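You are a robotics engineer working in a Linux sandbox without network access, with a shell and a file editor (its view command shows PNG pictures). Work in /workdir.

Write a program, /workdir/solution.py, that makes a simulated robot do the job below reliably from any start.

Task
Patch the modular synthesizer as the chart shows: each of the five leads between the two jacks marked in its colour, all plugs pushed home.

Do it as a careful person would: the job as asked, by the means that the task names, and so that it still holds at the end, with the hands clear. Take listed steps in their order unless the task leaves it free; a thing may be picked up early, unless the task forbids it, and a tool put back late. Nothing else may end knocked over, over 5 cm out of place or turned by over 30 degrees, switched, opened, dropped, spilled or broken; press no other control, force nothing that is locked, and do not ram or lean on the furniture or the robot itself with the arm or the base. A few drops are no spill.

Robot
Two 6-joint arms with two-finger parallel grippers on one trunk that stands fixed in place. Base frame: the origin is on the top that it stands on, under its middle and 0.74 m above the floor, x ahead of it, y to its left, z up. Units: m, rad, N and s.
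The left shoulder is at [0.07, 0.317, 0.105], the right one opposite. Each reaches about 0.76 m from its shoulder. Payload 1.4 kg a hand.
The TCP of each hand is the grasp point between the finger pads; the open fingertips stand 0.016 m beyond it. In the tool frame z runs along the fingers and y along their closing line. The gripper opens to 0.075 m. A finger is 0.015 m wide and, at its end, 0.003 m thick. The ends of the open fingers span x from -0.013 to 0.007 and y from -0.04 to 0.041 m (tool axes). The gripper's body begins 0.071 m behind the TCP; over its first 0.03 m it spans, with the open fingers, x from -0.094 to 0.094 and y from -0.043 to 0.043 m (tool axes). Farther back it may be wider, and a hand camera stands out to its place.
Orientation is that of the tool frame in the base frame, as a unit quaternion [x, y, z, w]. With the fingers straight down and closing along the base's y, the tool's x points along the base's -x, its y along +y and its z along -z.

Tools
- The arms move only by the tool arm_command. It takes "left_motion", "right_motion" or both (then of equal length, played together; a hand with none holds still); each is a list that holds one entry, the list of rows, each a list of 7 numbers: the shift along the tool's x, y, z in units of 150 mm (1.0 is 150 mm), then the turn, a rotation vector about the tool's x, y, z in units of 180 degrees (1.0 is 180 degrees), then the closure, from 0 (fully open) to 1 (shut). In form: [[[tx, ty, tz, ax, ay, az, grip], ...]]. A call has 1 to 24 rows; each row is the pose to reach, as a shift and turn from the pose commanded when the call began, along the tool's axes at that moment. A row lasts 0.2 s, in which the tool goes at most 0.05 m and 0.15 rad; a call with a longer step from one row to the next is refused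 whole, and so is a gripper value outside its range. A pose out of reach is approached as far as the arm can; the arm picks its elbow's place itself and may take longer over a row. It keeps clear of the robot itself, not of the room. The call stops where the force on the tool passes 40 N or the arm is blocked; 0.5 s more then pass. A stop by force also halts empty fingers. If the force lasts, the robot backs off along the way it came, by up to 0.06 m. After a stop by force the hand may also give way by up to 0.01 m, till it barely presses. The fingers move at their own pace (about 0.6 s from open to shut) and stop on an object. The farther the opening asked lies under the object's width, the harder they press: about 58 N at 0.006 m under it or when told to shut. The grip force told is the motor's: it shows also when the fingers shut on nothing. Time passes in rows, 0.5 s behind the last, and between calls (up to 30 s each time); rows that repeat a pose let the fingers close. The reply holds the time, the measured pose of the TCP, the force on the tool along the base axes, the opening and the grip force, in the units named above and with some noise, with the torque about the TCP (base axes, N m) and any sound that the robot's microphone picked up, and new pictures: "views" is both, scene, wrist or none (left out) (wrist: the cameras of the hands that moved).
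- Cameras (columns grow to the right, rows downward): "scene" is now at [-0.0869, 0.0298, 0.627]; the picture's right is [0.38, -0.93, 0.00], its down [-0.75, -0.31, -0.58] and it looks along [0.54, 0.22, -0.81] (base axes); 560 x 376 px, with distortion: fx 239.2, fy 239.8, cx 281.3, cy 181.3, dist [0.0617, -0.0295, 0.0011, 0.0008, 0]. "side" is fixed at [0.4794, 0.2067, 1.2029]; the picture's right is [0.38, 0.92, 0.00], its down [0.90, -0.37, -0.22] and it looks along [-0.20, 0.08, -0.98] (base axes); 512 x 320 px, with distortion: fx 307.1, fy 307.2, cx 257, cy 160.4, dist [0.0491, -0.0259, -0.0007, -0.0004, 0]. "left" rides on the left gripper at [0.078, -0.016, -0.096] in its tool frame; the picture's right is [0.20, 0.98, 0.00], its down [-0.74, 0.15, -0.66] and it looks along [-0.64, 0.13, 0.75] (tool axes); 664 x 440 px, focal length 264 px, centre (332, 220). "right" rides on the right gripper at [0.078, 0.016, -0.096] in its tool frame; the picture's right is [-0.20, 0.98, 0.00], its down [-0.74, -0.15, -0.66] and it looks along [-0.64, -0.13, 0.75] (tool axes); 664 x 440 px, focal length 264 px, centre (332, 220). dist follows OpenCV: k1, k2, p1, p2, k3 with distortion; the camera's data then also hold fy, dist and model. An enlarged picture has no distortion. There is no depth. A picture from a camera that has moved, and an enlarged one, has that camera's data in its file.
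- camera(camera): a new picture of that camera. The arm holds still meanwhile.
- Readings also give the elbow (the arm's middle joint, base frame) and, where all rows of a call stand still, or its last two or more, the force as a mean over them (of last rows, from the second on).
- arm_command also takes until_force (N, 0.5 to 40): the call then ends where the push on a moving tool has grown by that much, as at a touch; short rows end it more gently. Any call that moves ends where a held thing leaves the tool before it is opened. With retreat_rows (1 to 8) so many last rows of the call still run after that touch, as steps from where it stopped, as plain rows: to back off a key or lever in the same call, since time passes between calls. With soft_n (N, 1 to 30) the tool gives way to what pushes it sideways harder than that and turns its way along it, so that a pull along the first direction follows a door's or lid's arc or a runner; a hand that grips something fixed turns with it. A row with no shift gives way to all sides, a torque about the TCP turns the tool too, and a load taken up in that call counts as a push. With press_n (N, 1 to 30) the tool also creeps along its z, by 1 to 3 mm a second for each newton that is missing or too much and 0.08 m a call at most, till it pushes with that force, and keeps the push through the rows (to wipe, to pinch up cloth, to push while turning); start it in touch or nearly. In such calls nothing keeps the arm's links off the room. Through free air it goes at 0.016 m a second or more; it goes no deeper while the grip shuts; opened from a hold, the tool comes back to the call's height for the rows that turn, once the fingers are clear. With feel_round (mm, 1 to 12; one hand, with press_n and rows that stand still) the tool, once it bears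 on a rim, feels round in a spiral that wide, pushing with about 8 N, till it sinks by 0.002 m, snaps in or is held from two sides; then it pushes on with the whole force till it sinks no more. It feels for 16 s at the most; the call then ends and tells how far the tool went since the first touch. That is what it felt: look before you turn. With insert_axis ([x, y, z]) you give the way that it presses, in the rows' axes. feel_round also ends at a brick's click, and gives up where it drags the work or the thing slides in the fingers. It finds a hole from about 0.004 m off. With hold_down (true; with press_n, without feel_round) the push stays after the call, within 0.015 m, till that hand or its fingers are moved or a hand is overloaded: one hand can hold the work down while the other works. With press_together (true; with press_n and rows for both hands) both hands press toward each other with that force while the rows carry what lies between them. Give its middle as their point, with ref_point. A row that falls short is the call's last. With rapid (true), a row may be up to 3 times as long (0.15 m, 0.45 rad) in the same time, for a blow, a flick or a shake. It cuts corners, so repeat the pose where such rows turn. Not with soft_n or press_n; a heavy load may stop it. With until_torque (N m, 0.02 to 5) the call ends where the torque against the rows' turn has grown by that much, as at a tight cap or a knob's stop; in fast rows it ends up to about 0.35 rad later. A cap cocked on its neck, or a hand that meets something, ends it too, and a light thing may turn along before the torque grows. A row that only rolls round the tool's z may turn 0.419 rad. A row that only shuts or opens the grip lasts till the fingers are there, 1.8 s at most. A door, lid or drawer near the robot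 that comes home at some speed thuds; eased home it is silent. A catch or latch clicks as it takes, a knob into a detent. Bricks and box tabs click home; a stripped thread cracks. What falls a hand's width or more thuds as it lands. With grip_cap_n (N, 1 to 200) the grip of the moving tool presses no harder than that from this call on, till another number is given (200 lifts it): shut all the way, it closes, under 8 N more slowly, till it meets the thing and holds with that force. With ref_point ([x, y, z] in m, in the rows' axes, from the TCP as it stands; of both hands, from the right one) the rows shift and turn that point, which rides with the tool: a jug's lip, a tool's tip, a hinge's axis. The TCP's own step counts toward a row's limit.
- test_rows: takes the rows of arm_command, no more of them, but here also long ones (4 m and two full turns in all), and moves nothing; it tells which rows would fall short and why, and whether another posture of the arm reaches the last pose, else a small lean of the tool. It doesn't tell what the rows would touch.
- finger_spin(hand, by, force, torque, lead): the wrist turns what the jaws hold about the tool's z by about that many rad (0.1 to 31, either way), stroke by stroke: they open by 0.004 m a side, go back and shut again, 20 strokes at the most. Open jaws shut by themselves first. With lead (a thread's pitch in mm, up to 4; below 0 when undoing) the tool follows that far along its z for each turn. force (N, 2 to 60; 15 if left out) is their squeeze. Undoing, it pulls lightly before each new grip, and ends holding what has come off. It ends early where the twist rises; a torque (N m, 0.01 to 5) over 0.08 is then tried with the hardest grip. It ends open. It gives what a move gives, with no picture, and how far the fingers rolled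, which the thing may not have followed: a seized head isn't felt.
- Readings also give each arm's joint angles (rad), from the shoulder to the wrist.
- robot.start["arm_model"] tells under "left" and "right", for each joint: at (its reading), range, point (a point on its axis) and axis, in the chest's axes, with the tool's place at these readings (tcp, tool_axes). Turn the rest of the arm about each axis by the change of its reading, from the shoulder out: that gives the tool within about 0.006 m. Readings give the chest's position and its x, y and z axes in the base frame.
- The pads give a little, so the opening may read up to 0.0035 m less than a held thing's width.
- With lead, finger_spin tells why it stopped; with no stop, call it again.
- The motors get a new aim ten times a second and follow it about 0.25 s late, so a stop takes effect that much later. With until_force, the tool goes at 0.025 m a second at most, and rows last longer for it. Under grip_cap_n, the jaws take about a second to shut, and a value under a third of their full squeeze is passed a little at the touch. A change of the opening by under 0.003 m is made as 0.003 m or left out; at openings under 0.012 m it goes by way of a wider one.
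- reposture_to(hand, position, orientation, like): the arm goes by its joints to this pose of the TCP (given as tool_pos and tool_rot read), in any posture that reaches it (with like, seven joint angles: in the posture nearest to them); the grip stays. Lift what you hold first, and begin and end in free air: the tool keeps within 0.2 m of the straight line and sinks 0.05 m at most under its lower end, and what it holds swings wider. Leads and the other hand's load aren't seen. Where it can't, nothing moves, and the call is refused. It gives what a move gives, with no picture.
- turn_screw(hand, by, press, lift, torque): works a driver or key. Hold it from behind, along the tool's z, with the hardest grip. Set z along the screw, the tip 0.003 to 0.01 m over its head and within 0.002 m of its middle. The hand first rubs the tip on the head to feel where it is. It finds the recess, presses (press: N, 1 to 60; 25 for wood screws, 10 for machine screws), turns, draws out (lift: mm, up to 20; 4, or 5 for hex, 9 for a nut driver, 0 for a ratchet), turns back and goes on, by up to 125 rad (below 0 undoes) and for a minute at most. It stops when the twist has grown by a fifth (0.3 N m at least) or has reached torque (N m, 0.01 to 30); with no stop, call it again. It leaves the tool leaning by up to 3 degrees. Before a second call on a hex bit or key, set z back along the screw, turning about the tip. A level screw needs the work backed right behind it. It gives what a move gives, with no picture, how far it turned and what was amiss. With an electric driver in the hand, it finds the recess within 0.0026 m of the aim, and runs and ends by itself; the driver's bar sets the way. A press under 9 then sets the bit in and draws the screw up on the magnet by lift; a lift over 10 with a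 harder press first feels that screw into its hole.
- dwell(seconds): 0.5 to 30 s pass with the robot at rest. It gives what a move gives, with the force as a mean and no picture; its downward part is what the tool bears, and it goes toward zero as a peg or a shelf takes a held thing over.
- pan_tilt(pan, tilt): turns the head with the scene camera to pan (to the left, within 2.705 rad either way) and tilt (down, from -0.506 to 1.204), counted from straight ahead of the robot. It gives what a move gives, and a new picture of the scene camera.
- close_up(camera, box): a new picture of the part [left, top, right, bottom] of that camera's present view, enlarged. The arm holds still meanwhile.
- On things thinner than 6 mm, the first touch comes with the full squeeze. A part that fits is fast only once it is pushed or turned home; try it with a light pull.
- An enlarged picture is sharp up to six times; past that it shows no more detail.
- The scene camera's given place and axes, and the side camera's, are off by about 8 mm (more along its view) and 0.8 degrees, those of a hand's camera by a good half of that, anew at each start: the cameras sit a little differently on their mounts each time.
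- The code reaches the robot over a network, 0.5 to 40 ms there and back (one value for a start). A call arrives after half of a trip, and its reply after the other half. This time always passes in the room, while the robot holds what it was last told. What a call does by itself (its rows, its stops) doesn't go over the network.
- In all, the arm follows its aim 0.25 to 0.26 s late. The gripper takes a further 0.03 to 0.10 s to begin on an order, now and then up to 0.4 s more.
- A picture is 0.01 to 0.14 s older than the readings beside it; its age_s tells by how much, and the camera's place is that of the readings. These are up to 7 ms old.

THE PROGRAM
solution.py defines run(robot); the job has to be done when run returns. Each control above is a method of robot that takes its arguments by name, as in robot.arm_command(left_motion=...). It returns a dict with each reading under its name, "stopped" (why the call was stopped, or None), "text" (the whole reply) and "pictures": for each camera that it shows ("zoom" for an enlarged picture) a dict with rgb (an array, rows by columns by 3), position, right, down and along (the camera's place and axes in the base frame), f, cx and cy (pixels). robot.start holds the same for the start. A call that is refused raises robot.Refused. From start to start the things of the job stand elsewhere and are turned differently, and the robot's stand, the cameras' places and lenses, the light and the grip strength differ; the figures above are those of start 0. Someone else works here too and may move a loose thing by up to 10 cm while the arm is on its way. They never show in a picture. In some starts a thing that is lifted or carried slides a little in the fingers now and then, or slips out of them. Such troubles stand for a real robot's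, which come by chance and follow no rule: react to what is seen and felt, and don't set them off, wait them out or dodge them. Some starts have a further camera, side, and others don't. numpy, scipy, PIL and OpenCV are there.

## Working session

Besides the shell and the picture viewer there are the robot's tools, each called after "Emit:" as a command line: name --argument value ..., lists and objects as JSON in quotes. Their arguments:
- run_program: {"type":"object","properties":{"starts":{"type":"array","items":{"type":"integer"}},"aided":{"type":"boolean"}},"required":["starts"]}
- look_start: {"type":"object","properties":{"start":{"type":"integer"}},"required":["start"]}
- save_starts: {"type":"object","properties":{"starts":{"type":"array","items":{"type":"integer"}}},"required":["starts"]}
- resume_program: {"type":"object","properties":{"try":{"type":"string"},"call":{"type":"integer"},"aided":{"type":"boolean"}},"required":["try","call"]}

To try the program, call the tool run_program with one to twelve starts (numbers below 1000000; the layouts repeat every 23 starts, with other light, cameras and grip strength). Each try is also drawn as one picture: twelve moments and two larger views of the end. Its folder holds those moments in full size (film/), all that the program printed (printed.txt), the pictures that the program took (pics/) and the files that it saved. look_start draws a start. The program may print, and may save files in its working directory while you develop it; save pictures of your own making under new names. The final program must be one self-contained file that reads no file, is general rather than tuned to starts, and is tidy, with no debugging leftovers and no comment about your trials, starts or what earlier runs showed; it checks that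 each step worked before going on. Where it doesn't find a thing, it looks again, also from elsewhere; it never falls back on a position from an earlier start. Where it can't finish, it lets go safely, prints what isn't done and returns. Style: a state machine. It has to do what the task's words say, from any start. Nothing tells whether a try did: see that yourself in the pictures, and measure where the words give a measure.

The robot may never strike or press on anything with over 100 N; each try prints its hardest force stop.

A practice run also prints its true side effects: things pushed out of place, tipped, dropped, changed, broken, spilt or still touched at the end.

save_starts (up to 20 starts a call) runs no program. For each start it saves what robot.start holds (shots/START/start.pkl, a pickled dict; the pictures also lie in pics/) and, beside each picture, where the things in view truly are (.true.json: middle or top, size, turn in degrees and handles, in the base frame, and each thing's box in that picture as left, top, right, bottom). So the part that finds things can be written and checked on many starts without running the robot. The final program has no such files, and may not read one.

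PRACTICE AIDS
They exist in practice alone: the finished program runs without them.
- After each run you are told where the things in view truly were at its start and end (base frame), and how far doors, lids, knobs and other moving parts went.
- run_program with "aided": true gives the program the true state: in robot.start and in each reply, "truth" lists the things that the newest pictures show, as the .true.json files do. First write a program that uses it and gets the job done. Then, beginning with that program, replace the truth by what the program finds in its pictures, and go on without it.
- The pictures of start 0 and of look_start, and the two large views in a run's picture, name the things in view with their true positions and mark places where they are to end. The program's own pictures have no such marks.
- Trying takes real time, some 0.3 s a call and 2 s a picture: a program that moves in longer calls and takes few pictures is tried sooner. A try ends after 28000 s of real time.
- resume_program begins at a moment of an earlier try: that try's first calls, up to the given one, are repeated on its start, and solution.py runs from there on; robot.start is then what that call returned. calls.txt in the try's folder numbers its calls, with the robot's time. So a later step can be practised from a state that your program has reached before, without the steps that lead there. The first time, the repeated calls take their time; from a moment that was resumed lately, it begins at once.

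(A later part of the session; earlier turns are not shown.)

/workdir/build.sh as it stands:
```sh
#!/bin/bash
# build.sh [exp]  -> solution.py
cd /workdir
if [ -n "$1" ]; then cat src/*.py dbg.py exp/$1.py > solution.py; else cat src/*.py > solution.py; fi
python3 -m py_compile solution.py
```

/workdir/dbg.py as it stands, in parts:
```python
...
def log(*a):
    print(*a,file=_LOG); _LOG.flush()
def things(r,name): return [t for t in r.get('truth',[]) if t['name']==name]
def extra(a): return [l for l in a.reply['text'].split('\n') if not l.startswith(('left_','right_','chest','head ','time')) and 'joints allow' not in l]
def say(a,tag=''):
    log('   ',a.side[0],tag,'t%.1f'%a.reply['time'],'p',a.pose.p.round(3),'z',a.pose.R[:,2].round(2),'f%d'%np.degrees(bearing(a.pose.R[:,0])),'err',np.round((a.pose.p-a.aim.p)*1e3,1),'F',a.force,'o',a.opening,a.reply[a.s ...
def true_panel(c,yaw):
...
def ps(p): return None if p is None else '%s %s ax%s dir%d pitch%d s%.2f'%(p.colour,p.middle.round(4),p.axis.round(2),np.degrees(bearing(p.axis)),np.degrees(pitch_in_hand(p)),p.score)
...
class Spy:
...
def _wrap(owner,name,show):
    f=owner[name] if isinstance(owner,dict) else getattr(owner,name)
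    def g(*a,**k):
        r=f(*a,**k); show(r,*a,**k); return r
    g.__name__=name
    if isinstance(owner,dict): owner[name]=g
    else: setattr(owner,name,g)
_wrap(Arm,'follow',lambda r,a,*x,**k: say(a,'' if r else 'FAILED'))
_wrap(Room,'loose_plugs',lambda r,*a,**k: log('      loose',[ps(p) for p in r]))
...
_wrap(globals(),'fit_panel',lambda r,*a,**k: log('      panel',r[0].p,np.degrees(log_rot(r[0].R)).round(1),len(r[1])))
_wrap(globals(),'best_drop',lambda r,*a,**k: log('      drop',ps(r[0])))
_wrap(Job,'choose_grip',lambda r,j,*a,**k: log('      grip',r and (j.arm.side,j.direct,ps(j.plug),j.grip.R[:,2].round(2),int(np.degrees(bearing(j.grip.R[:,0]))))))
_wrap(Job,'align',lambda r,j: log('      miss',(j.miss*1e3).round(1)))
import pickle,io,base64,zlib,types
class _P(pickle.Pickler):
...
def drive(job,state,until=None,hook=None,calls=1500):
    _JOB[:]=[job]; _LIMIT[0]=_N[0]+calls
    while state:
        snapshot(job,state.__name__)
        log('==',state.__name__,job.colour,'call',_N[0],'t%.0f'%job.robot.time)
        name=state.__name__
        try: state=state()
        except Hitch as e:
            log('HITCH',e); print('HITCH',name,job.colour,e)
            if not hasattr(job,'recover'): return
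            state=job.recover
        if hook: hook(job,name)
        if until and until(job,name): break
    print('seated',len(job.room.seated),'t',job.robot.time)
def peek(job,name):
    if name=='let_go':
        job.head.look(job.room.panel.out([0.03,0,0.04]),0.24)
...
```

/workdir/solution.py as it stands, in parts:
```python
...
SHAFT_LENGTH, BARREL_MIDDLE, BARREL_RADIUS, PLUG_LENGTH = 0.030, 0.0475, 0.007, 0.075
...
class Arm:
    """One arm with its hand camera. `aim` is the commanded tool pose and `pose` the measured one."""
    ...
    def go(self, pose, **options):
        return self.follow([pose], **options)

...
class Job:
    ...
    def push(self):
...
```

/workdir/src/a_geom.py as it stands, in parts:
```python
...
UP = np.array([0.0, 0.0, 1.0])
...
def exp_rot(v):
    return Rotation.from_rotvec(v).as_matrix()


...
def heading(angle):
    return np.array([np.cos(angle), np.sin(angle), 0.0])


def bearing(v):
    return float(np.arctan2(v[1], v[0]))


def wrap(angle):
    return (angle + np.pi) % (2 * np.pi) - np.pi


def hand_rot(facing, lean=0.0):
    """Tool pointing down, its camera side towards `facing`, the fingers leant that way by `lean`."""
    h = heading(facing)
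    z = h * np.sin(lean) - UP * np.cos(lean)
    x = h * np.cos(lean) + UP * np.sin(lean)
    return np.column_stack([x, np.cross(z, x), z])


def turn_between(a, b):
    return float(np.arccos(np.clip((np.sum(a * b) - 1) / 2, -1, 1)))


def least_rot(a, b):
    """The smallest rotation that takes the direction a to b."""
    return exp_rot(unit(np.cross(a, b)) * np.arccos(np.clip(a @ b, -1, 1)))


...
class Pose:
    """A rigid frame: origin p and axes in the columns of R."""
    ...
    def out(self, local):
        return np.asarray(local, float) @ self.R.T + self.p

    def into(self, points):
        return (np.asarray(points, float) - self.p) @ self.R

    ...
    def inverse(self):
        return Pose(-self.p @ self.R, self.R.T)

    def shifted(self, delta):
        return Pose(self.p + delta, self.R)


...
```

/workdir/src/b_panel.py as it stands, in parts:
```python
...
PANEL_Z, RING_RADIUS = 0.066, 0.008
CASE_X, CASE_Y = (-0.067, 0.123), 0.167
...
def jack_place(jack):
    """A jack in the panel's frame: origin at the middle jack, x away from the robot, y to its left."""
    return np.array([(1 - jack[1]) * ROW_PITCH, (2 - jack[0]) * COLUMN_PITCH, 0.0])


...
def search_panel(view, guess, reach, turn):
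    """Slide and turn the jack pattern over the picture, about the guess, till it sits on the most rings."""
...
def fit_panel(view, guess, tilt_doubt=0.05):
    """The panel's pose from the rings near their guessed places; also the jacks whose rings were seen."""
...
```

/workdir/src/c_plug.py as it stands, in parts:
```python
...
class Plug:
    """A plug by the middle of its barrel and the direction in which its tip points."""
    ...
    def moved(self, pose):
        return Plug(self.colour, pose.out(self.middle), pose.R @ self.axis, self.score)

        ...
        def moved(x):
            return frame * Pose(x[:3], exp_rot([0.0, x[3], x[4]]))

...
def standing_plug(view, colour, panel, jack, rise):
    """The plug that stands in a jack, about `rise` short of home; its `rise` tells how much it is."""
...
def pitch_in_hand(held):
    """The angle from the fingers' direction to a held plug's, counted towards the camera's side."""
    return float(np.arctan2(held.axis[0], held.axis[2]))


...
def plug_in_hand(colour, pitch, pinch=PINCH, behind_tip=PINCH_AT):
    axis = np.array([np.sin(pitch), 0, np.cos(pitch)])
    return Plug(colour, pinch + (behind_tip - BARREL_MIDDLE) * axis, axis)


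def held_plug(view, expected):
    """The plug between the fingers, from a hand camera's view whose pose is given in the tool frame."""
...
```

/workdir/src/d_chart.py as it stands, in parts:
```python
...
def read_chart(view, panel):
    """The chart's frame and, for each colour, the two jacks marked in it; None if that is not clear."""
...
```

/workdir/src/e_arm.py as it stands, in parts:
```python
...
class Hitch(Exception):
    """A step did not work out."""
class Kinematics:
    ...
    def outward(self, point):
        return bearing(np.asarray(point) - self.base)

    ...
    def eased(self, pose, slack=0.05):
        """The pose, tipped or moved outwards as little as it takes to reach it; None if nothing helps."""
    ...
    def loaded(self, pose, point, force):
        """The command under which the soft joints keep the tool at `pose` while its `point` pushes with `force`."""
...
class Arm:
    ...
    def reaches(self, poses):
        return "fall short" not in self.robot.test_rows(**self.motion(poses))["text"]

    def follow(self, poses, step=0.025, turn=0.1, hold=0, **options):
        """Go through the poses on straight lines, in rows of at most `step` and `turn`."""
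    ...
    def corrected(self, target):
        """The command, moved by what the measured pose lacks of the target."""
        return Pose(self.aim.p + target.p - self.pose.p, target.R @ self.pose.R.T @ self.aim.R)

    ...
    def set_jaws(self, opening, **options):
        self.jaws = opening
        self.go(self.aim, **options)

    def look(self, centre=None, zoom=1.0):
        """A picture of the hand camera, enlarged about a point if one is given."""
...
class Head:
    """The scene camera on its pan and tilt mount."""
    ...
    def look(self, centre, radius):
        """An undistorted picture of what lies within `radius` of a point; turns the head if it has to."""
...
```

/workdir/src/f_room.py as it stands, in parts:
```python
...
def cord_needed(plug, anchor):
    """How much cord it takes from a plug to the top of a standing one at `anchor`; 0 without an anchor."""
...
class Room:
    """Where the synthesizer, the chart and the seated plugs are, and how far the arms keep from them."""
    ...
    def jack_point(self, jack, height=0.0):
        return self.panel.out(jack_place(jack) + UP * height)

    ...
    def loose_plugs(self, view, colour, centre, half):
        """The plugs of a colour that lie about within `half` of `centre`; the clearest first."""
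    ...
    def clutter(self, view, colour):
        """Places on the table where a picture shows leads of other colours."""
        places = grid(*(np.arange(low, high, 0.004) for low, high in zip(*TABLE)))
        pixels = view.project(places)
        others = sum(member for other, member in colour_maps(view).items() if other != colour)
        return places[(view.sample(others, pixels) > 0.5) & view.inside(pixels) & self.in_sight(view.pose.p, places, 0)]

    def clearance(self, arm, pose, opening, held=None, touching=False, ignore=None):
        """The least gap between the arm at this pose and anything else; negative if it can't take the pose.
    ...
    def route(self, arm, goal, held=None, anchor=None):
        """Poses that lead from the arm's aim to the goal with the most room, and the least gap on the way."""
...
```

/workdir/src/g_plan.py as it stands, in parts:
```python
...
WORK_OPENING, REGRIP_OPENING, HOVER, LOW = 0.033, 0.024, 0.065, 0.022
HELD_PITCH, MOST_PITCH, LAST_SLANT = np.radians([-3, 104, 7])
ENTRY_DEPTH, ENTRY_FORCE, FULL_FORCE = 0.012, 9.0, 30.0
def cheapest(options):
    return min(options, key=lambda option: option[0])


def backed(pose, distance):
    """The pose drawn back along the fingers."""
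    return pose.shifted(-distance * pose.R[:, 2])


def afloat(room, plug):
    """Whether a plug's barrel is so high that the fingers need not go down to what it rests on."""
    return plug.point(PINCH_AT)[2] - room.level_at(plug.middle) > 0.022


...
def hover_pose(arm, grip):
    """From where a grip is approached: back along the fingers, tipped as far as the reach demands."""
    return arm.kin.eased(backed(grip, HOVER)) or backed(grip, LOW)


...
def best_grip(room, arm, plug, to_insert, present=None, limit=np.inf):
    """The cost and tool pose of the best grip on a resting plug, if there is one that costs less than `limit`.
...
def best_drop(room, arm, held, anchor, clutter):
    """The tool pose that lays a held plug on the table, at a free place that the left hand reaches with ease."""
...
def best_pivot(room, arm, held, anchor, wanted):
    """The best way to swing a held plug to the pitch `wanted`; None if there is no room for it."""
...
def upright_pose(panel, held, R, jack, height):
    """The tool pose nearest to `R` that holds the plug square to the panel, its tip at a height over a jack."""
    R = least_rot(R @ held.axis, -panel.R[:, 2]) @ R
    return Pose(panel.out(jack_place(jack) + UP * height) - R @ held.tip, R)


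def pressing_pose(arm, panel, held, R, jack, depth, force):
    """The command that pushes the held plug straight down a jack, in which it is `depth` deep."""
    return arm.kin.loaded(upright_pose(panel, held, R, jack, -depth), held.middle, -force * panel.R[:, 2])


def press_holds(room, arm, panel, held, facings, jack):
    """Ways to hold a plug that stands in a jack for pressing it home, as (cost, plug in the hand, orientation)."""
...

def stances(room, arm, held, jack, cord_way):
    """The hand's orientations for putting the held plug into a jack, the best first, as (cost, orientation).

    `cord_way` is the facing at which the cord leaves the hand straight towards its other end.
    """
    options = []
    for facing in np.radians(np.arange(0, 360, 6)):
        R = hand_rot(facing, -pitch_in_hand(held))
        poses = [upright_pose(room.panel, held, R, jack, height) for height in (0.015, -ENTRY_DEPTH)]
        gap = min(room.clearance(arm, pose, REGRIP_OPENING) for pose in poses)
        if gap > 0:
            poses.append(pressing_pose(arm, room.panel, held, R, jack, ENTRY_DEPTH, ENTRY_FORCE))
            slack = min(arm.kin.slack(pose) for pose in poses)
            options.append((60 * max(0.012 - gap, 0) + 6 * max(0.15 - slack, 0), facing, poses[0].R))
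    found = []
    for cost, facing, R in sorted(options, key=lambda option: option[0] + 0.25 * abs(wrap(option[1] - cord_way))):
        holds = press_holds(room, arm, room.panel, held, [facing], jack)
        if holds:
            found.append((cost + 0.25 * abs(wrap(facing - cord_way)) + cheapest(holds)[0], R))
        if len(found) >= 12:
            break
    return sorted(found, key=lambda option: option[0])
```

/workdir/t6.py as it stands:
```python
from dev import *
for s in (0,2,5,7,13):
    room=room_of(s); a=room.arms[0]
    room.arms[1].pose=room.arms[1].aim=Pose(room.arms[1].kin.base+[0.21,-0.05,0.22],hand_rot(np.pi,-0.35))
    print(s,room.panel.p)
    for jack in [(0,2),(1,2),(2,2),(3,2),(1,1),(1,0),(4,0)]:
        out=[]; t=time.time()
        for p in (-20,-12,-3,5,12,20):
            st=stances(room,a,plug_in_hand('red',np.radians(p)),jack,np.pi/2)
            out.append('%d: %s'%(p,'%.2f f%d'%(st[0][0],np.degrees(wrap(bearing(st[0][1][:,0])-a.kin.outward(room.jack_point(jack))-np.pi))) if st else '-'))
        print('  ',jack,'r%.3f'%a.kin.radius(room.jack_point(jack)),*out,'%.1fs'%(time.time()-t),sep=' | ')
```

```bash
cd /workdir && python3 - <<'E'
p='/workdir/src/g_plan.py'; s=open(p).read()
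s=s.replace("HELD_PITCH, MOST_PITCH, LAST_SLANT = np.radians([-3, 104, 7])","MOST_PITCH, LAST_SLANT = np.radians([104, 7])")
s=s.replace('''def pressing_pose(''','''def entry_pose(arm, panel, held, R, jack, height):
    """The upright pose, tipped about the plug's tip as little as the reach demands, and by what angle."""
    pose = upright_pose(panel, held, R, jack, height)
    tip, hinge = pose.out(held.tip), np.cross(heading(arm.kin.outward(pose.out(arm.kin.wrist))), UP)
    for angle in np.radians(sorted(np.arange(-7, 12.1), key=abs)):
        R = exp_rot(hinge * angle) @ pose.R
        if arm.kin.slack(Pose(tip - R @ held.tip, R)) > 0.02:
            return Pose(tip - R @ held.tip, R), abs(angle)
    return pose, np.inf


def pressing_pose(''')
i=s.index('def stances')
s=s[:i]+'''def stances(room, arm, held, jack, cord_way):
    """The hand's orientations for putting the held plug into a jack, the best first, as (cost, orientation).

    `cord_way` is the facing at which the cord leaves the hand straight towards its other end.
    """
    options = []
    for facing in arm.kin.outward(room.jack_point(jack)) + np.radians(np.arange(75, 286, 7)):
        R = hand_rot(facing, -pitch_in_hand(held))
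        (above, tipped), (entered, bent) = (entry_pose(arm, room.panel, held, R, jack, h) for h in (0.004, -ENTRY_DEPTH))
        gap = min(room.clearance(arm, pose, REGRIP_OPENING) for pose in (above, entered))
        if gap > 0 and tipped + bent < np.inf:
            slack = arm.kin.slack(arm.kin.loaded(entered, held.middle, -ENTRY_FORCE * UP))
            cost = 60 * max(0.012 - gap, 0) + 4 * max(0.12 - slack, 0) + 3 * tipped + 8 * bent
            options.append((cost + 0.2 * abs(wrap(facing - cord_way)), facing, R))
    found = []
    for cost, facing, R in sorted(options, key=lambda option: option[0])[:10]:
        holds = press_holds(room, arm, room.panel, held, [facing], jack)
        if holds:
            found.append((cost + cheapest(holds)[0], R))
    return sorted(found, key=lambda option: option[0])
'''
open(p,'w').write(s)
E
cat > src/h_job.py <<'E'


# ------------------------------------------------------------------ the job

ORDER = ["yellow", "purple", "green", "blue", "red"]
HOME_RISE = 0.0025
MOST_STEPS, MOST_HITCHES = 900, 7


def post(arm, direction, reach, height, tilt):
    """A pose with the hand stretched out from its arm's foot, tipped outwards by `tilt` degrees."""
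    return Pose(arm.kin.base + reach * heading(direction) + UP * height, hand_rot(direction + np.pi, -np.radians(tilt)))


def holds_barrel(arm):
    return arm.jaws == 0 and 0.0100 < arm.opening < 0.0165


class Job:
    """The state machine. Each state is a method that returns the next state, or None at the end."""

    def __init__(self, robot):
        self.robot, self.head = robot, Head(robot)
        self.left, self.right = Arm(robot, "left"), Arm(robot, "right")
        self.room = Room([self.left, self.right])
        self.rest = {self.left: post(self.left, 1.52, 0.36, 0.18, 17), self.right: post(self.right, -0.26, 0.22, 0.22, 20)}
        self.marked, self.whereabouts = {}, {}
        self.hitches, self.tries = Counter(), Counter()
        self.clutter = np.zeros((0, 3))
        self.arm, self.to_insert = self.left, False
        self.colour = self.jack = self.plug = self.grip = self.held = self.panel = None
        self.cord_side, self.depth, self.stretch = -1.0, 0.0, 0.98

    # -- helpers

    def attempt(self, step, most):
        """Count a try at a step for the present plug."""
        self.tries[step] += 1
        if self.tries[step] > most:
            raise Hitch(f"too many tries to {step}")

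    def anchor(self):
        """The top of the present lead's other plug, if that is seated."""
        jacks = [jack for jack, colour in self.room.seated.items() if colour == self.colour]
        return self.room.jack_point(jacks[0], PLUG_LENGTH - SHAFT_LENGTH) if jacks else None

    def travel(self, arm, goal):
        held = self.held if arm is self.arm else None
        path = goal and self.room.route(arm, goal, held, self.anchor())[0]
        if not path:
            raise Hitch("no way there")
        arm.follow(path, step=0.045, turn=0.145)
        if np.linalg.norm(arm.pose.p - goal.p) > 0.025:
            raise Hitch("the arm did not get there")

    def make_way(self, arm):
        """Take the other arm out of this one's way."""
        if arm is self.left and np.linalg.norm(self.right.aim.p - self.rest[self.right].p) > 0.03:
            self.travel(self.right, self.rest[self.right])
        if arm is self.right and (self.left.aim.p[1] < 0.25 or self.left.aim.p[2] < 0.15):
            self.travel(self.left, post(self.left, 0.3, 0.24, 0.27, 30))

    def rise(self, arm, *heights):
        poses = [arm.kin.eased(arm.aim.shifted(UP * height)) for height in heights]
        arm.follow([pose for pose in poses if pose] or [arm.aim], step=0.015)

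    def touch_down(self, arm, distance):
        """Go along the fingers till their tips bear, about `distance` ahead."""
        ahead = arm.pose.R[:, 2]
        arm.shift(ahead * (distance + 0.004), step=0.008)
        for _ in range(4):
            if arm.lag(ahead) > 0.0045:
                break
            arm.shift(ahead * 0.003)
        preload = 0.0025 + (WORK_OPENING / 2 - BARREL_RADIUS) * abs(arm.pose.R[2, 1])
        arm.shift(ahead * (preload - arm.lag(ahead)))

    def lean_on(self, arm, push, lag, most):
        """Creep along `push` till the hand trails its command by `lag`; tells how far that was."""
        gone = 0.0
        while arm.lag(push) < lag and gone < most:
            step = float(np.clip(lag + 0.001 - arm.lag(push), 0.003, 0.007))
            arm.shift(push * step, step=0.005)
            gone += step
        return gone

    def restretch(self, factor):
        """Move the held plug along the camera's line of sight, where one picture tells least."""
        eye = self.left.mount.p
        self.held = Plug(self.colour, self.held.middle + (factor - 1) * (self.held.tip - eye), self.held.axis, self.held.score)

    def measure_held(self):
        arm = self.left
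        if not holds_barrel(arm):
            raise Hitch("the plug has left the fingers")
        view = arm.look(arm.pose.out(self.held.point(0.040)), 3.6)
        view.pose = arm.mount
        held = held_plug(view, self.held)
        if held.score < 0.4:
            raise Hitch("no plug seen in the hand")
        self.held = held
        self.restretch(self.stretch)

    def measure_panel(self, reach=0.0):
        """Find the panel in the left hand's picture; `reach` is how far it may be from where it was seen last."""
        view = self.left.look()
        guess = search_panel(view, self.panel, reach, 0.15) if reach else self.panel
        panel, seen = fit_panel(view, guess, 0.1 if reach else 0.02)
        if not seen:
            raise Hitch("the jacks are not seen")
        self.panel = panel
        return view

    def tip_over_jack(self):
        return self.panel.into(self.left.pose.out(self.held.tip)) - jack_place(self.jack)

    def choose_grip(self, plugs, present=None):
        """Choose a plug, a hand and a grip; tells whether there is any."""
        best, detour = (np.inf,), 1.0 + self.tries["move the plug nearer"]
        for arm, to_insert, extra in ((self.left, True, 0.0), (self.left, False, detour), (self.right, False, detour)):
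            for plug in plugs:
                cost = extra + 2 * (1 - plug.score) + 0.3 * (present is not None and arm is not self.arm)
                effort, grip = best_grip(self.room, arm, plug, to_insert, present if arm is self.arm else None, best[0] - cost)
                if grip:
                    best = (cost + effort, plug, arm, to_insert, grip)
        if len(best) > 1:
            self.plug, self.arm, self.to_insert, self.grip = best[1:]
            self.whereabouts[self.colour] = self.plug.middle
        return len(best) > 1

    def views(self):
        """Pictures of the table, first of where the present lead is likely to be, each with the area that it shows."""
        left, room = self.left, self.room
        likely = self.whereabouts.get(self.colour)
        spots = [room.panel.out([x, y, -PANEL_Z]) for x, y in ((0.06, 0.32), (0.06, -0.27), (0.15, 0.42), (-0.1, 0.27),
                                                              (-0.1, -0.27), (0.05, 0.08), (0.05, -0.08))]
        if likely is not None:
            spots = [likely] + sorted(spots, key=lambda spot: np.linalg.norm(spot - likely))
        right_side = room.panel.out([0.06, -0.33, -PANEL_Z])
        spots.insert(0 if likely is None or room.panel.into(likely)[1] < -CASE_Y else 2, None)
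        for spot in spots:
            if spot is None:
                self.make_way(self.left)
                yield self.head.look(right_side, 0.26), right_side, 0.32
            else:
                reach = float(np.clip(left.kin.radius(spot) - 0.1, 0.2, 0.4))
                self.travel(left, left.kin.eased(post(left, left.kin.outward(spot), reach, 0.22, 15)))
                yield left.look(), spot, 0.2

    # -- states

    def survey(self):
        """Find the synthesizer and read the chart."""
        for arm in (self.left, self.right):
            self.travel(arm, self.rest[arm])
        guess = Pose([0.21, 0.26, PANEL_Z], np.eye(3))
        for centre, radius in (([0.28, 0.26, 0.09], 0.26), ([0.3, 0.26, 0.1], 0.36)):
            view = self.head.look(centre, radius)
            panel, seen = fit_panel(view, search_panel(view, guess, 0.13, 0.25), 0.01)
            reading = read_chart(view, panel) if len(seen) >= 12 else None
            if reading:
                lift = UP * (PANEL_Z - panel.p[2])
                self.room.panel = Pose(panel.p + lift, exp_rot(UP * bearing(panel.R[:, 0])))
                self.room.chart, self.marked = reading[0].shifted(lift), reading[1]
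                return self.choose_lead
        return self.finish

    def choose_lead(self):
        self.tries.clear()
        leads = [colour for colour in ORDER if self.hitches[colour] < MOST_HITCHES
                 and any(jack not in self.room.seated for jack in self.marked[colour])]
        if not leads:
            return self.finish
        self.colour = min(leads, key=lambda colour: self.hitches[colour] // 4)
        return self.search

    def search(self):
        for view, centre, half in self.views():
            if self.choose_grip(self.room.loose_plugs(view, self.colour, centre, half)[:2]):
                self.clutter = self.room.clutter(view, self.colour)
                return self.approach
        self.hitches[self.colour] += 2
        raise Hitch("no plug found that can be taken")

    def approach(self):
        """Come down over the plug, looking again at each stage."""
        self.attempt("reach the plug", 8)
        arm = self.arm
        self.make_way(arm)
        arm.jaws = WORK_OPENING
        self.travel(arm, hover_pose(arm, self.grip))
        for zoom, half, within in ((1.5, 0.09, 0.13), (2.0, 0.04, 0.02)):
            before, place = self.grip, self.plug.middle
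            plugs = [plug for plug in self.room.loose_plugs(arm.look(place, zoom), self.colour, place, half)
                     if np.linalg.norm(plug.middle - place) < within]
            found = self.choose_grip(plugs[:2], before.R)
            if not found or self.arm is not arm or turn_between(before.R, self.grip.R) > 0.6 \
                    or np.linalg.norm(before.p - self.grip.p) > 0.06:
                arm.go(hover_pose(arm, before))
                return self.approach if found else self.search
            arm.go(backed(self.grip, LOW))
        arm.go(arm.corrected(backed(self.grip, LOW)))
        return self.take

    def take(self):
        arm = self.arm
        if afloat(self.room, self.plug):
            arm.shift(LOW * arm.pose.R[:, 2], step=0.008)
        else:
            self.touch_down(arm, LOW)
        arm.set_jaws(0.0, hold=2, grip_cap_n=200)
        if not holds_barrel(arm):
            arm.set_jaws(WORK_OPENING)
            arm.follow([backed(self.grip, LOW), hover_pose(arm, self.grip)])
            return self.approach
        self.held = plug_in_hand(self.colour, pitch_in_hand(self.plug.moved(self.grip.inverse())))
        arm.follow([backed(self.grip, LOW), hover_pose(arm, self.grip)], step=0.015)
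        if not holds_barrel(arm):
            raise Hitch("the plug has left the fingers")
        return self.choose_jack if self.to_insert else self.lay_down

    def lay_down(self):
        """Put the held plug on the table, where the left hand can take it afresh."""
        self.attempt("move the plug nearer", 4)
        arm = self.arm
        drop = best_drop(self.room, arm, self.held, self.anchor(), self.clutter)
        if drop is None:
            raise Hitch("no place to lay the plug")
        plug = self.held.moved(drop)
        self.travel(arm, hover_pose(arm, drop))
        self.whereabouts[self.colour] = plug.middle
        arm.follow([backed(drop, LOW), drop], step=0.012)
        arm.set_jaws(WORK_OPENING)
        self.held = None
        arm.follow([backed(drop, LOW), hover_pose(arm, drop)])
        self.make_way(self.left)
        plug = Plug(self.colour, plug.middle * [1, 1, 0] + UP * BARREL_RADIUS, heading(bearing(plug.axis)), 1.0)
        return self.approach if self.choose_grip([plug]) else self.search

    def choose_jack(self):
        """The first plug of a lead goes where it leaves the second one near the case, with cord to spare."""
        side = np.sign(self.room.panel.into(self.plug.middle)[1])
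        free = [jack for jack in self.marked[self.colour] if jack not in self.room.seated]
        self.jack = min(free, key=lambda jack: abs(CASE_Y - side * jack_place(jack)[1] - 0.11))
        self.cord_side = -np.sign(pitch_in_hand(self.held))
        return self.turn_plug

    def turn_plug(self):
        """Swing the plug in the fingers, against a side of the case, till it points along them."""
        arm, room = self.left, self.room
        self.measure_held()
        reach = arm.kin.radius(room.jack_point(self.jack))
        wanted, leeway = (np.radians(np.interp(reach, [0.10, 0.15], values)) for values in ([2, 10], [4, 12]))
        miss, swings = pitch_in_hand(self.held) - wanted, self.tries["turn the plug"]
        if abs(miss) < leeway + 0.04 * max(swings - 1, 0):
            return self.carry
        self.attempt("turn the plug", 5)
        further = min(0.6 * abs(miss), 0.1) * np.sign(miss) if swings else 0.0
        pivot = best_pivot(room, arm, self.held, self.anchor(), wanted - further)
        if pivot is None:
            raise Hitch("no room to turn the plug")
        self.travel(arm, pivot.pose(0, -0.022))
        arm.set_jaws(0.0, grip_cap_n=2)
        beyond = 0.004
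        arm.go(pivot.pose(0, beyond), step=0.008)
        if pivot.slant > 1.05:
            beyond += self.lean_on(arm, pivot.push, 0.007, 0.02)
        arm.follow([pivot.pose(share, beyond) for share in np.linspace(0, 1, 11)[1:]], step=0.007, turn=0.06)
        self.lean_on(arm, pivot.push, 0.012, 0.03)
        arm.set_jaws(0.0, hold=1, grip_cap_n=200)
        self.held = plug_in_hand(self.colour, wanted, pivot.pinch, pivot.length)
        arm.go(pivot.pose(1, -0.04), step=0.015)
        return self.turn_plug

    def carry(self):
        arm, room, anchor = self.left, self.room, self.anchor()
        away = room.jack_point(self.jack) - (self.plug.middle if anchor is None else anchor)
        options = stances(room, arm, self.held, self.jack, bearing(-self.cord_side * away))
        if not options:
            raise Hitch("the jack is out of reach")
        self.stance, self.panel = options[0][1], room.panel
        self.travel(arm, arm.kin.eased(upright_pose(room.panel, self.held, self.stance, self.jack, 0.06), 0.03))
        arm.go(entry_pose(arm, room.panel, self.held, self.stance, self.jack, 0.02)[0], step=0.015)
        pitch = pitch_in_hand(self.held)
        self.measure_held()
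        if abs(pitch_in_hand(self.held) - pitch) > 0.17:
            self.attempt("carry the plug", 3)
            self.rise(arm, 0.04)
            return self.turn_plug
        self.measure_panel(0.025)
        return self.align

    def align(self):
        """Bring the tip just over the jack, by the hand's camera."""
        self.attempt("meet the jack", 5)
        arm, fresh = self.left, False
        for height in (0.011, 0.007, 0.005) + (0.004,) * 6:
            arm.go(arm.corrected(entry_pose(arm, self.panel, self.held, self.stance, self.jack, height)[0]))
            miss = self.tip_over_jack()
            if height < 0.006 and (np.hypot(*miss[:2]) < 0.0007 or not fresh):
                self.measure_panel()
                miss, fresh = self.tip_over_jack(), True
                if np.hypot(*miss[:2]) < 0.0008:
                    break
        return self.enter

    def enter(self):
        """Feed the tip into the jack, as far as it goes with a light push."""
        arm, down = self.left, -self.panel.R[:, 2]
        start = arm.pose
        goal = entry_pose(arm, self.panel, self.held, self.stance, self.jack, -ENTRY_DEPTH)[0]
        offset = Pose(arm.aim.p - start.p, arm.aim.R @ start.R.T)
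        arm.go(Pose(goal.p + offset.p, offset.R @ goal.R), step=0.003)
        self.measure_panel()
        self.depth = -self.tip_over_jack()[2]
        eye, jack = self.panel.into(arm.pose.out(arm.mount.p)), jack_place(self.jack)
        if self.depth < 0.0065:
            factor = eye[2] / (eye[2] + self.depth)
            self.stretch *= factor
            self.restretch(factor)
            arm.go(entry_pose(arm, self.panel, self.held, self.stance, self.jack, 0.015)[0])
            self.measure_panel()
            return self.align
        unloaded = Pose(arm.pose.p + offset.p, offset.R @ arm.pose.R)
        arm.go(arm.kin.loaded(unloaded, self.held.middle, ENTRY_FORCE * down), step=0.004)
        self.depth += max((arm.pose.p - unloaded.p + offset.p) @ down - UNREAD_FLEX * arm.lag(down), 0)
        arm.go(unloaded.shifted(down * (self.depth + self.tip_over_jack()[2] * 0 - self.depth + 0.001)))
        self.room.seated[self.jack] = self.colour
        return self.regrip

    def regrip(self):
        """Let the plug stand free in the jack and take it anew, so that the fingers do not jam it."""
        arm, room = self.left, self.room
        self.attempt("press the plug home", 4)
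        arm.set_jaws(REGRIP_OPENING)
        facings = bearing(arm.pose.R[:, 0]) + np.radians(np.arange(-24, 25, 8))
        holds = [(cost + turn_between(R, arm.pose.R), hold, R)
                 for cost, hold, R in press_holds(room, arm, self.panel, self.held, facings, self.jack)]
        holds.sort(key=lambda option: option[0])
        for _, hold, R in holds[:12] + holds[:1]:
            if arm.reaches([pressing_pose(arm, self.panel, hold, R, self.jack, SHAFT_LENGTH, FULL_FORCE)]):
                break
        self.held = hold
        target = upright_pose(self.panel, hold, R, self.jack, -self.depth)
        arm.go(arm.corrected(target), step=0.006, turn=0.06)
        arm.go(arm.corrected(target))
        arm.set_jaws(0.0, hold=2)
        if not holds_barrel(arm):
            del room.seated[self.jack]
            raise Hitch("the plug has left the jack")
        return self.press

    def press(self):
        """Push straight down the jack, harder and harder, till the plug snaps home."""
        arm, down, point = self.left, -self.panel.R[:, 2], self.held.middle
        rest, start = arm.aim, arm.pose.out(point)
        sunk, force, snapped = 0.0, 9.0, False
        for _ in range(12):
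            arm.go(arm.kin.loaded(rest.shifted(down * (sunk + 0.002)), point, force * down), step=0.004)
            before = sunk
            sunk = (arm.pose.out(point) - start) @ down - UNREAD_FLEX * arm.lag(down, point)
            if snapped or force >= FULL_FORCE and sunk - before < 0.001 or self.depth + sunk > SHAFT_LENGTH + 0.006:
                break
            snapped = "snap" in arm.reply["text"]
            force = max(force, 18.0) if snapped else min(force + 5.0 * (sunk - before < 0.003), FULL_FORCE + 3)
        arm.go(arm.kin.loaded(rest.shifted(down * sunk), point, 2.0 * down))
        self.depth = min(self.depth + sunk, SHAFT_LENGTH)
        return self.check

    def check(self):
        """Open the fingers and see whether the plug is home."""
        self.left.set_jaws(REGRIP_OPENING + 0.004)
        view = self.measure_panel()
        plug = standing_plug(view, self.colour, self.panel, self.jack, SHAFT_LENGTH - self.depth)
        if plug.score > 0.3 and plug.rise > HOME_RISE:
            self.depth = SHAFT_LENGTH - plug.rise
            return self.regrip
        return self.withdraw

    def withdraw(self):
        room, level = self.room, least_rot(self.panel.R[:, 2], UP)
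        place = self.left.pose.p + level @ (self.panel.p - self.left.pose.p)
        shift = (place - room.panel.p) * [1, 1, 0] / (1 + len(room.seated)) * 1.5
        room.panel, room.chart = room.panel.shifted(shift), room.chart.shifted(shift)
        self.held = None
        self.rise(self.left, 0.04, 0.11)
        side = np.sign(room.panel.into(self.plug.middle)[1])
        self.whereabouts[self.colour] = room.panel.out([0.06, side * (CASE_Y + 0.1), -PANEL_Z])
        return self.choose_lead

    def recover(self):
        """After a hitch: put down what is still held, get the hand up, and begin with a plug anew."""
        arm = self.arm
        self.hitches[self.colour] += 1
        if self.held is not None and holds_barrel(arm) and self.jack not in self.room.seated and not self.tries["recover"]:
            self.tries.clear()
            self.tries["recover"] = 1
            arm.set_jaws(0.0, grip_cap_n=200)
            self.rise(arm, 0.04)
            return self.lay_down
        if self.held is not None:
            self.whereabouts[self.colour], self.held = arm.pose.p * [1, 1, 0], None
        arm.set_jaws(WORK_OPENING, grip_cap_n=200)
        self.rise(arm, 0.04, 0.08)
        return self.choose_lead

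    def finish(self):
        for arm in (self.right, self.left):
            self.travel(arm, self.rest[arm])
        return None


def run(robot):
    job = Job(robot)
    state = job.survey
    for _ in range(MOST_STEPS):
        try:
            state = state()
        except Hitch:
            state = job.recover
        if state is None:
            break
E
python3 - <<'E'
p='/workdir/dbg.py'; s=open(p).read()
s=s.replace("""say(a,'' if r else 'FAILED'))""","""say(a))""")
s=s.replace("'F',a.force,","'F',np.array(a.reply[a.side+'_contact_force']),")
s=s.replace("""_wrap(globals(),'best_drop',lambda r,*a,**k: log('      drop',ps(r[0])))""","""_wrap(globals(),'best_drop',lambda r,*a,**k: log('      drop',r and ps(a[2].moved(r))))
_wrap(globals(),'best_pivot',lambda r,*a,**k: log('      pivot',r and (r.spot.round(3),'push',int(np.degrees(bearing(r.push))),'slant',int(np.degrees(r.slant)),np.degrees(r.leans).round(),'L%.3f'%r.length,'cord %.2f'%cord_needed(a[2].moved(r.pose(0,-0.022)),a[3]))))
_wrap(globals(),'stances',lambda r,*a,**k: log('      stance',a[3],'r%.3f'%a[1].kin.radius(a[0].jack_point(a[3])),[('%.2f'%c,int(np.degrees(bearing(R[:,0])))) for c,R in r[:3]]))
_wrap(globals(),'standing_plug',lambda r,*a,**k: log('      standing',a[3],'rise %.4f s%.2f'%(r.rise,r.score)))
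_wrap(Job,'tip_over_jack',lambda r,j: log('      tip',(r*1e3).round(1),'tilt',np.degrees((j.left.pose.R@j.held.axis)@j.panel.R)[:2].round(1),'k%.3f'%j.stretch))
_wrap(Arm,'reaches',lambda r,*a: r or log('      unreachable'))""")
s=s.replace("j.direct","j.to_insert")
s=s.replace("""_wrap(Job,'align',lambda r,j: log('      miss',(j.miss*1e3).round(1)))\n""","")
s=s.replace("if name=='let_go':","if name=='withdraw':")
s=s.replace("""def extra(a): return [l for l in a.reply['text'].split('\\n') if not l.startswith(('left_','right_','chest','head ','time')) and 'joints allow' not in l]""",
"""def extra(a): return [l.replace('hand out of reach, approached as far as the arm can','OOR')[:130] for l in a.reply['text'].split('\\n') if not l.startswith(('left_','right_','chest','head ','time','stops so far')) and 'joints allow' not in l]""")
s=s.replace("print('HITCH',name,job.colour,e)","print('HITCH',name,job.colour,str(e)[:60])")
open(p,'w').write(s)
E
cat > exp/two.py <<'E'
def run(robot):
    job=Job(Spy(robot)); drive(job,job.survey,hook=peek,until=lambda j,n: n=='withdraw' and len(j.room.seated)>=2 or sum(j.hitches.values())>=3,calls=260)
E
./build.sh two && python3 t6.py | head -9
```

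```text
0 [0.202 0.318 0.066]
   | (0, 2) | r0.176 | -20: 0.16 f-98 | -12: 0.16 f-98 | -3: 0.16 f-98 | 5: 0.16 f-98 | 12: 0.16 f-98 | 20: 0.19 f-91 | 0.9s
   | (1, 2) | r0.129 | -20: 0.48 f-83 | -12: 0.25 f-56 | -3: 0.25 f-56 | 5: 0.25 f-56 | 12: 0.25 f-56 | 20: 0.36 f-70 | 0.9s
   | (2, 2) | r0.100 | -20: - | -12: 0.99 f13 | -3: 0.53 f27 | 5: 0.80 f13 | 12: 1.27 f27 | 20: 1.62 f-56 | 0.9s
   | (3, 2) | r0.105 | -20: - | -12: 0.60 f-63 | -3: 0.29 f-56 | 5: 0.52 f13 | 12: 0.87 f-63 | 20: 1.12 f-63 | 0.8s
   | (1, 1) | r0.165 | -20: 0.10 f-91 | -12: 0.10 f-91 | -3: 0.10 f-91 | 5: 0.10 f-91 | 12: 0.10 f-91 | 20: 0.11 f-91 | 0.9s
   | (1, 0) | r0.204 | -20: 0.21 f-104 | -12: 0.21 f-104 | -3: 0.21 f-104 | 5: 0.21 f-104 | 12: 0.21 f-104 | 20: 0.25 f-42 | 0.9s
   | (4, 0) | r0.211 | -20: 0.16 f-63 | -12: 0.16 f-63 | -3: 0.16 f-63 | 5: 0.16 f-63 | 12: 0.16 f-63 | 20: 0.16 f-63 | 0.9s
2 [0.211  0.2045 0.066 ]
```

```bash
cd /workdir && python3 - <<'E'
p='/workdir/src/h_job.py'; s=open(p).read()
s=s.replace("([2, 10], [4, 12])","([-2, 7], [5, 13])")
i=s.index('    def enter(self):'); j=s.index('    def regrip(self):')
s=s[:i]+'''    def enter(self):
        """Feed the tip into the jack, as far as it goes with a light push."""
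        arm, down = self.left, -self.panel.R[:, 2]
        arm.go(arm.corrected(entry_pose(arm, self.panel, self.held, self.stance, self.jack, -ENTRY_DEPTH)[0]), step=0.003)
        self.measure_panel()
        self.depth = -self.tip_over_jack()[2]
        if self.depth < 0.0065:
            eye = self.panel.into(arm.pose.out(arm.mount.p))[2]
            self.stretch *= eye / (eye + self.depth)
            self.restretch(eye / (eye + self.depth))
            arm.go(entry_pose(arm, self.panel, self.held, self.stance, self.jack, 0.015)[0])
            self.measure_panel()
            return self.align
        rest = arm.aim.shifted(-down * arm.lag(down, self.held.middle))
        sunk = self.push(rest, 0.002, ENTRY_FORCE)
        self.depth += self.push(rest, sunk, 1.0)
        self.room.seated[self.jack] = self.colour
        return self.regrip

'''+s[j:]
i=s.index('    def press(self):'); j=s.index('    def check(self):')
s=s[:i]+'''    def press(self):
        """Push straight down the jack, harder and harder, till the plug snaps home."""
        rest, sunk, force, snapped = self.left.aim, 0.0, ENTRY_FORCE, False
        for _ in range(12):
            before, sunk = sunk, self.push(rest, sunk + 0.002, force)
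            if snapped or force >= FULL_FORCE and sunk - before < 0.001 or self.depth + sunk > SHAFT_LENGTH + 0.006:
                break
            snapped = "snap" in self.left.reply["text"]
            force = max(force, 18.0) if snapped else min(force + 5.0 * (sunk - before < 0.003), FULL_FORCE + 3)
        self.depth = min(self.depth + self.push(rest, sunk, 2.0), SHAFT_LENGTH)
        return self.check

'''+s[j:]
s=s.replace('''    def restretch(self''','''    def push(self, rest, sunk, force):
        """Push the held plug down its jack, `sunk` below the command `rest`; tells how far below that it is then."""
        arm, down, point = self.left, -self.panel.R[:, 2], self.held.middle
        arm.go(arm.kin.loaded(rest.shifted(down * sunk), point, force * down), step=0.004, turn=0.04)
        return (arm.pose.out(point) - rest.out(point)) @ down - UNREAD_FLEX * arm.lag(down, point)

    def restretch(self''')
s=s.replace("self.held = self.panel = None","self.held = self.panel = self.stance = None")
open(p,'w').write(s)
E
./build.sh two
```

```text
(no output)
```

Emit:
run_program --starts '[2,0]' --aided true

```text
start 2: the program ran to its end; ended at 252 s after 197 calls; force stops 0; side effects: ms yellow lead a is still touched; ms yellow lead is still touched; picture: runs/020_start2/film.png
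truly, at the start (base frame, m): red patch lead middle [0.288, 0.696, 0.003]; red patch plug middle [0.3, 0.571, 0.007], turned 178.0 degrees; red patch plug middle [0.26, 0.574, 0.007], turned 178.0 degrees; yellow patch lead middle [0.201, -0.286, 0.003]; yellow patch plug middle [0.252, -0.172, 0.007], turned -31.0 degrees; yellow patch plug middle [0.286, -0.194, 0.007], turned -32.0 degrees; green patch lead middle [0.481, 0.741, 0.003]; green patch plug middle [0.455, 0.617, 0.007], turned 152.0 degrees; green patch plug middle [0.421, 0.637, 0.007], turned 151.0 degrees; blue patch lead middle [0.34, -0.217, 0.003]; blue patch plug middle [0.324, -0.094, 0.007], turned 0.0 degrees; blue patch plug middle [0.364, -0.095, 0.007], turned 0.0 degrees; purple patch lead middle [0.469, -0.289, 0.003]; purple patch plug middle [0.416, -0.175, 0.007], turned 18.0 degrees; purple patch plug middle [0.455, -0.165, 0.007], turned 17.0 degrees; modular synthesizer middle [0.239, 0.204, 0.04], turned -91.0 degrees
truly, at the end (base frame, m): red patch lead middle [0.288, 0.696, 0.003]; red patch plug middle [0.3, 0.571, 0.007], turned 178.0 degrees; red patch plug middle [0.26, 0.574, 0.007], turned 178.0 degrees; yellow patch lead middle [0.237, 0.369, 0.133]; yellow patch plug middle [0.247, 0.396, 0.112], turned 18.0 degrees; yellow patch plug middle [0.219, 0.237, 0.074], turned -136.0 degrees; green patch lead middle [0.481, 0.741, 0.003]; green patch plug middle [0.455, 0.617, 0.007], turned 152.0 degrees; green patch plug middle [0.421, 0.637, 0.007], turned 151.0 degrees; blue patch lead middle [0.339, -0.216, 0.003]; blue patch plug middle [0.324, -0.091, 0.007], turned -3.0 degrees; blue patch plug middle [0.364, -0.095, 0.007], turned -2.0 degrees; purple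 patch lead middle [0.469, -0.289, 0.003]; purple patch plug middle [0.416, -0.175, 0.007], turned 18.0 degrees; purple patch plug middle [0.455, -0.165, 0.007], turned 17.0 degrees; modular synthesizer middle [0.245, 0.234, 0.04], turned -94.0 degrees
HITCH take yellow stopped in row 5 (left hand): the held thing left the tool; 
HITCH regrip yellow the plug has left the jack
HITCH turn_plug yellow the arm did not get there
seated 1 t 252.1

start 0: the program ran to its end; ended at 146 s after 110 calls; force stops 0; side effects: none; picture: runs/020_start0/film.png
truly, at the start (base frame, m): red patch lead middle [0.25, 0.752, 0.003]; red patch plug middle [0.289, 0.633, 0.007], turned -169.0 degrees; red patch plug middle [0.249, 0.627, 0.007], turned -169.0 degrees; yellow patch lead middle [0.272, -0.258, 0.003]; yellow patch plug middle [0.257, -0.134, 0.007], turned 0.0 degrees; yellow patch plug middle [0.297, -0.136, 0.007], turned -1.0 degrees; green patch lead middle [0.371, 0.716, 0.003]; green patch plug middle [0.412, 0.597, 0.007], turned -168.0 degrees; green patch plug middle [0.373, 0.591, 0.007], turned -168.0 degrees; blue patch lead middle [0.383, -0.141, 0.003]; blue patch plug middle [0.339, -0.024, 0.007], turned 14.0 degrees; blue patch plug middle [0.378, -0.016, 0.007], turned 15.0 degrees; purple patch lead middle [0.5, -0.245, 0.003]; purple patch plug middle [0.421, -0.148, 0.007], turned -152.0 degrees; purple patch plug middle [0.455, -0.129, 0.007], turned 29.0 degrees; modular synthesizer middle [0.23, 0.317, 0.04], turned -92.0 degrees
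truly, at the end (base frame, m): red patch lead middle [0.25, 0.752, 0.003]; red patch plug middle [0.289, 0.633, 0.007], turned -169.0 degrees; red patch plug middle [0.249, 0.627, 0.007], turned -169.0 degrees; yellow patch lead middle [0.148, 0.321, 0.174]; yellow patch plug middle [0.204, 0.318, 0.074], turned -66.0 degrees; yellow patch plug middle [0.162, 0.381, 0.074], turned -36.0 degrees; green patch lead middle [0.371, 0.716, 0.003]; green patch plug middle [0.412, 0.597, 0.007], turned -168.0 degrees; green patch plug middle [0.373, 0.591, 0.007], turned -168.0 degrees; blue patch lead middle [0.383, -0.141, 0.003]; blue patch plug middle [0.339, -0.024, 0.007], turned 11.0 degrees; blue patch plug middle [0.378, -0.016, 0.007], turned 12.0 degrees; purple patch lead middle [0.5, -0.245, 0.003]; purple patch plug middle [0.421, -0.148, 0.007], turned -151.0 degrees; purple patch plug middle [0.455, -0.129, 0.007], turned 29.0 degrees; modular synthesizer middle [0.23, 0.317, 0.04], turned -92.0 degrees
seated 2 t 145.8
```

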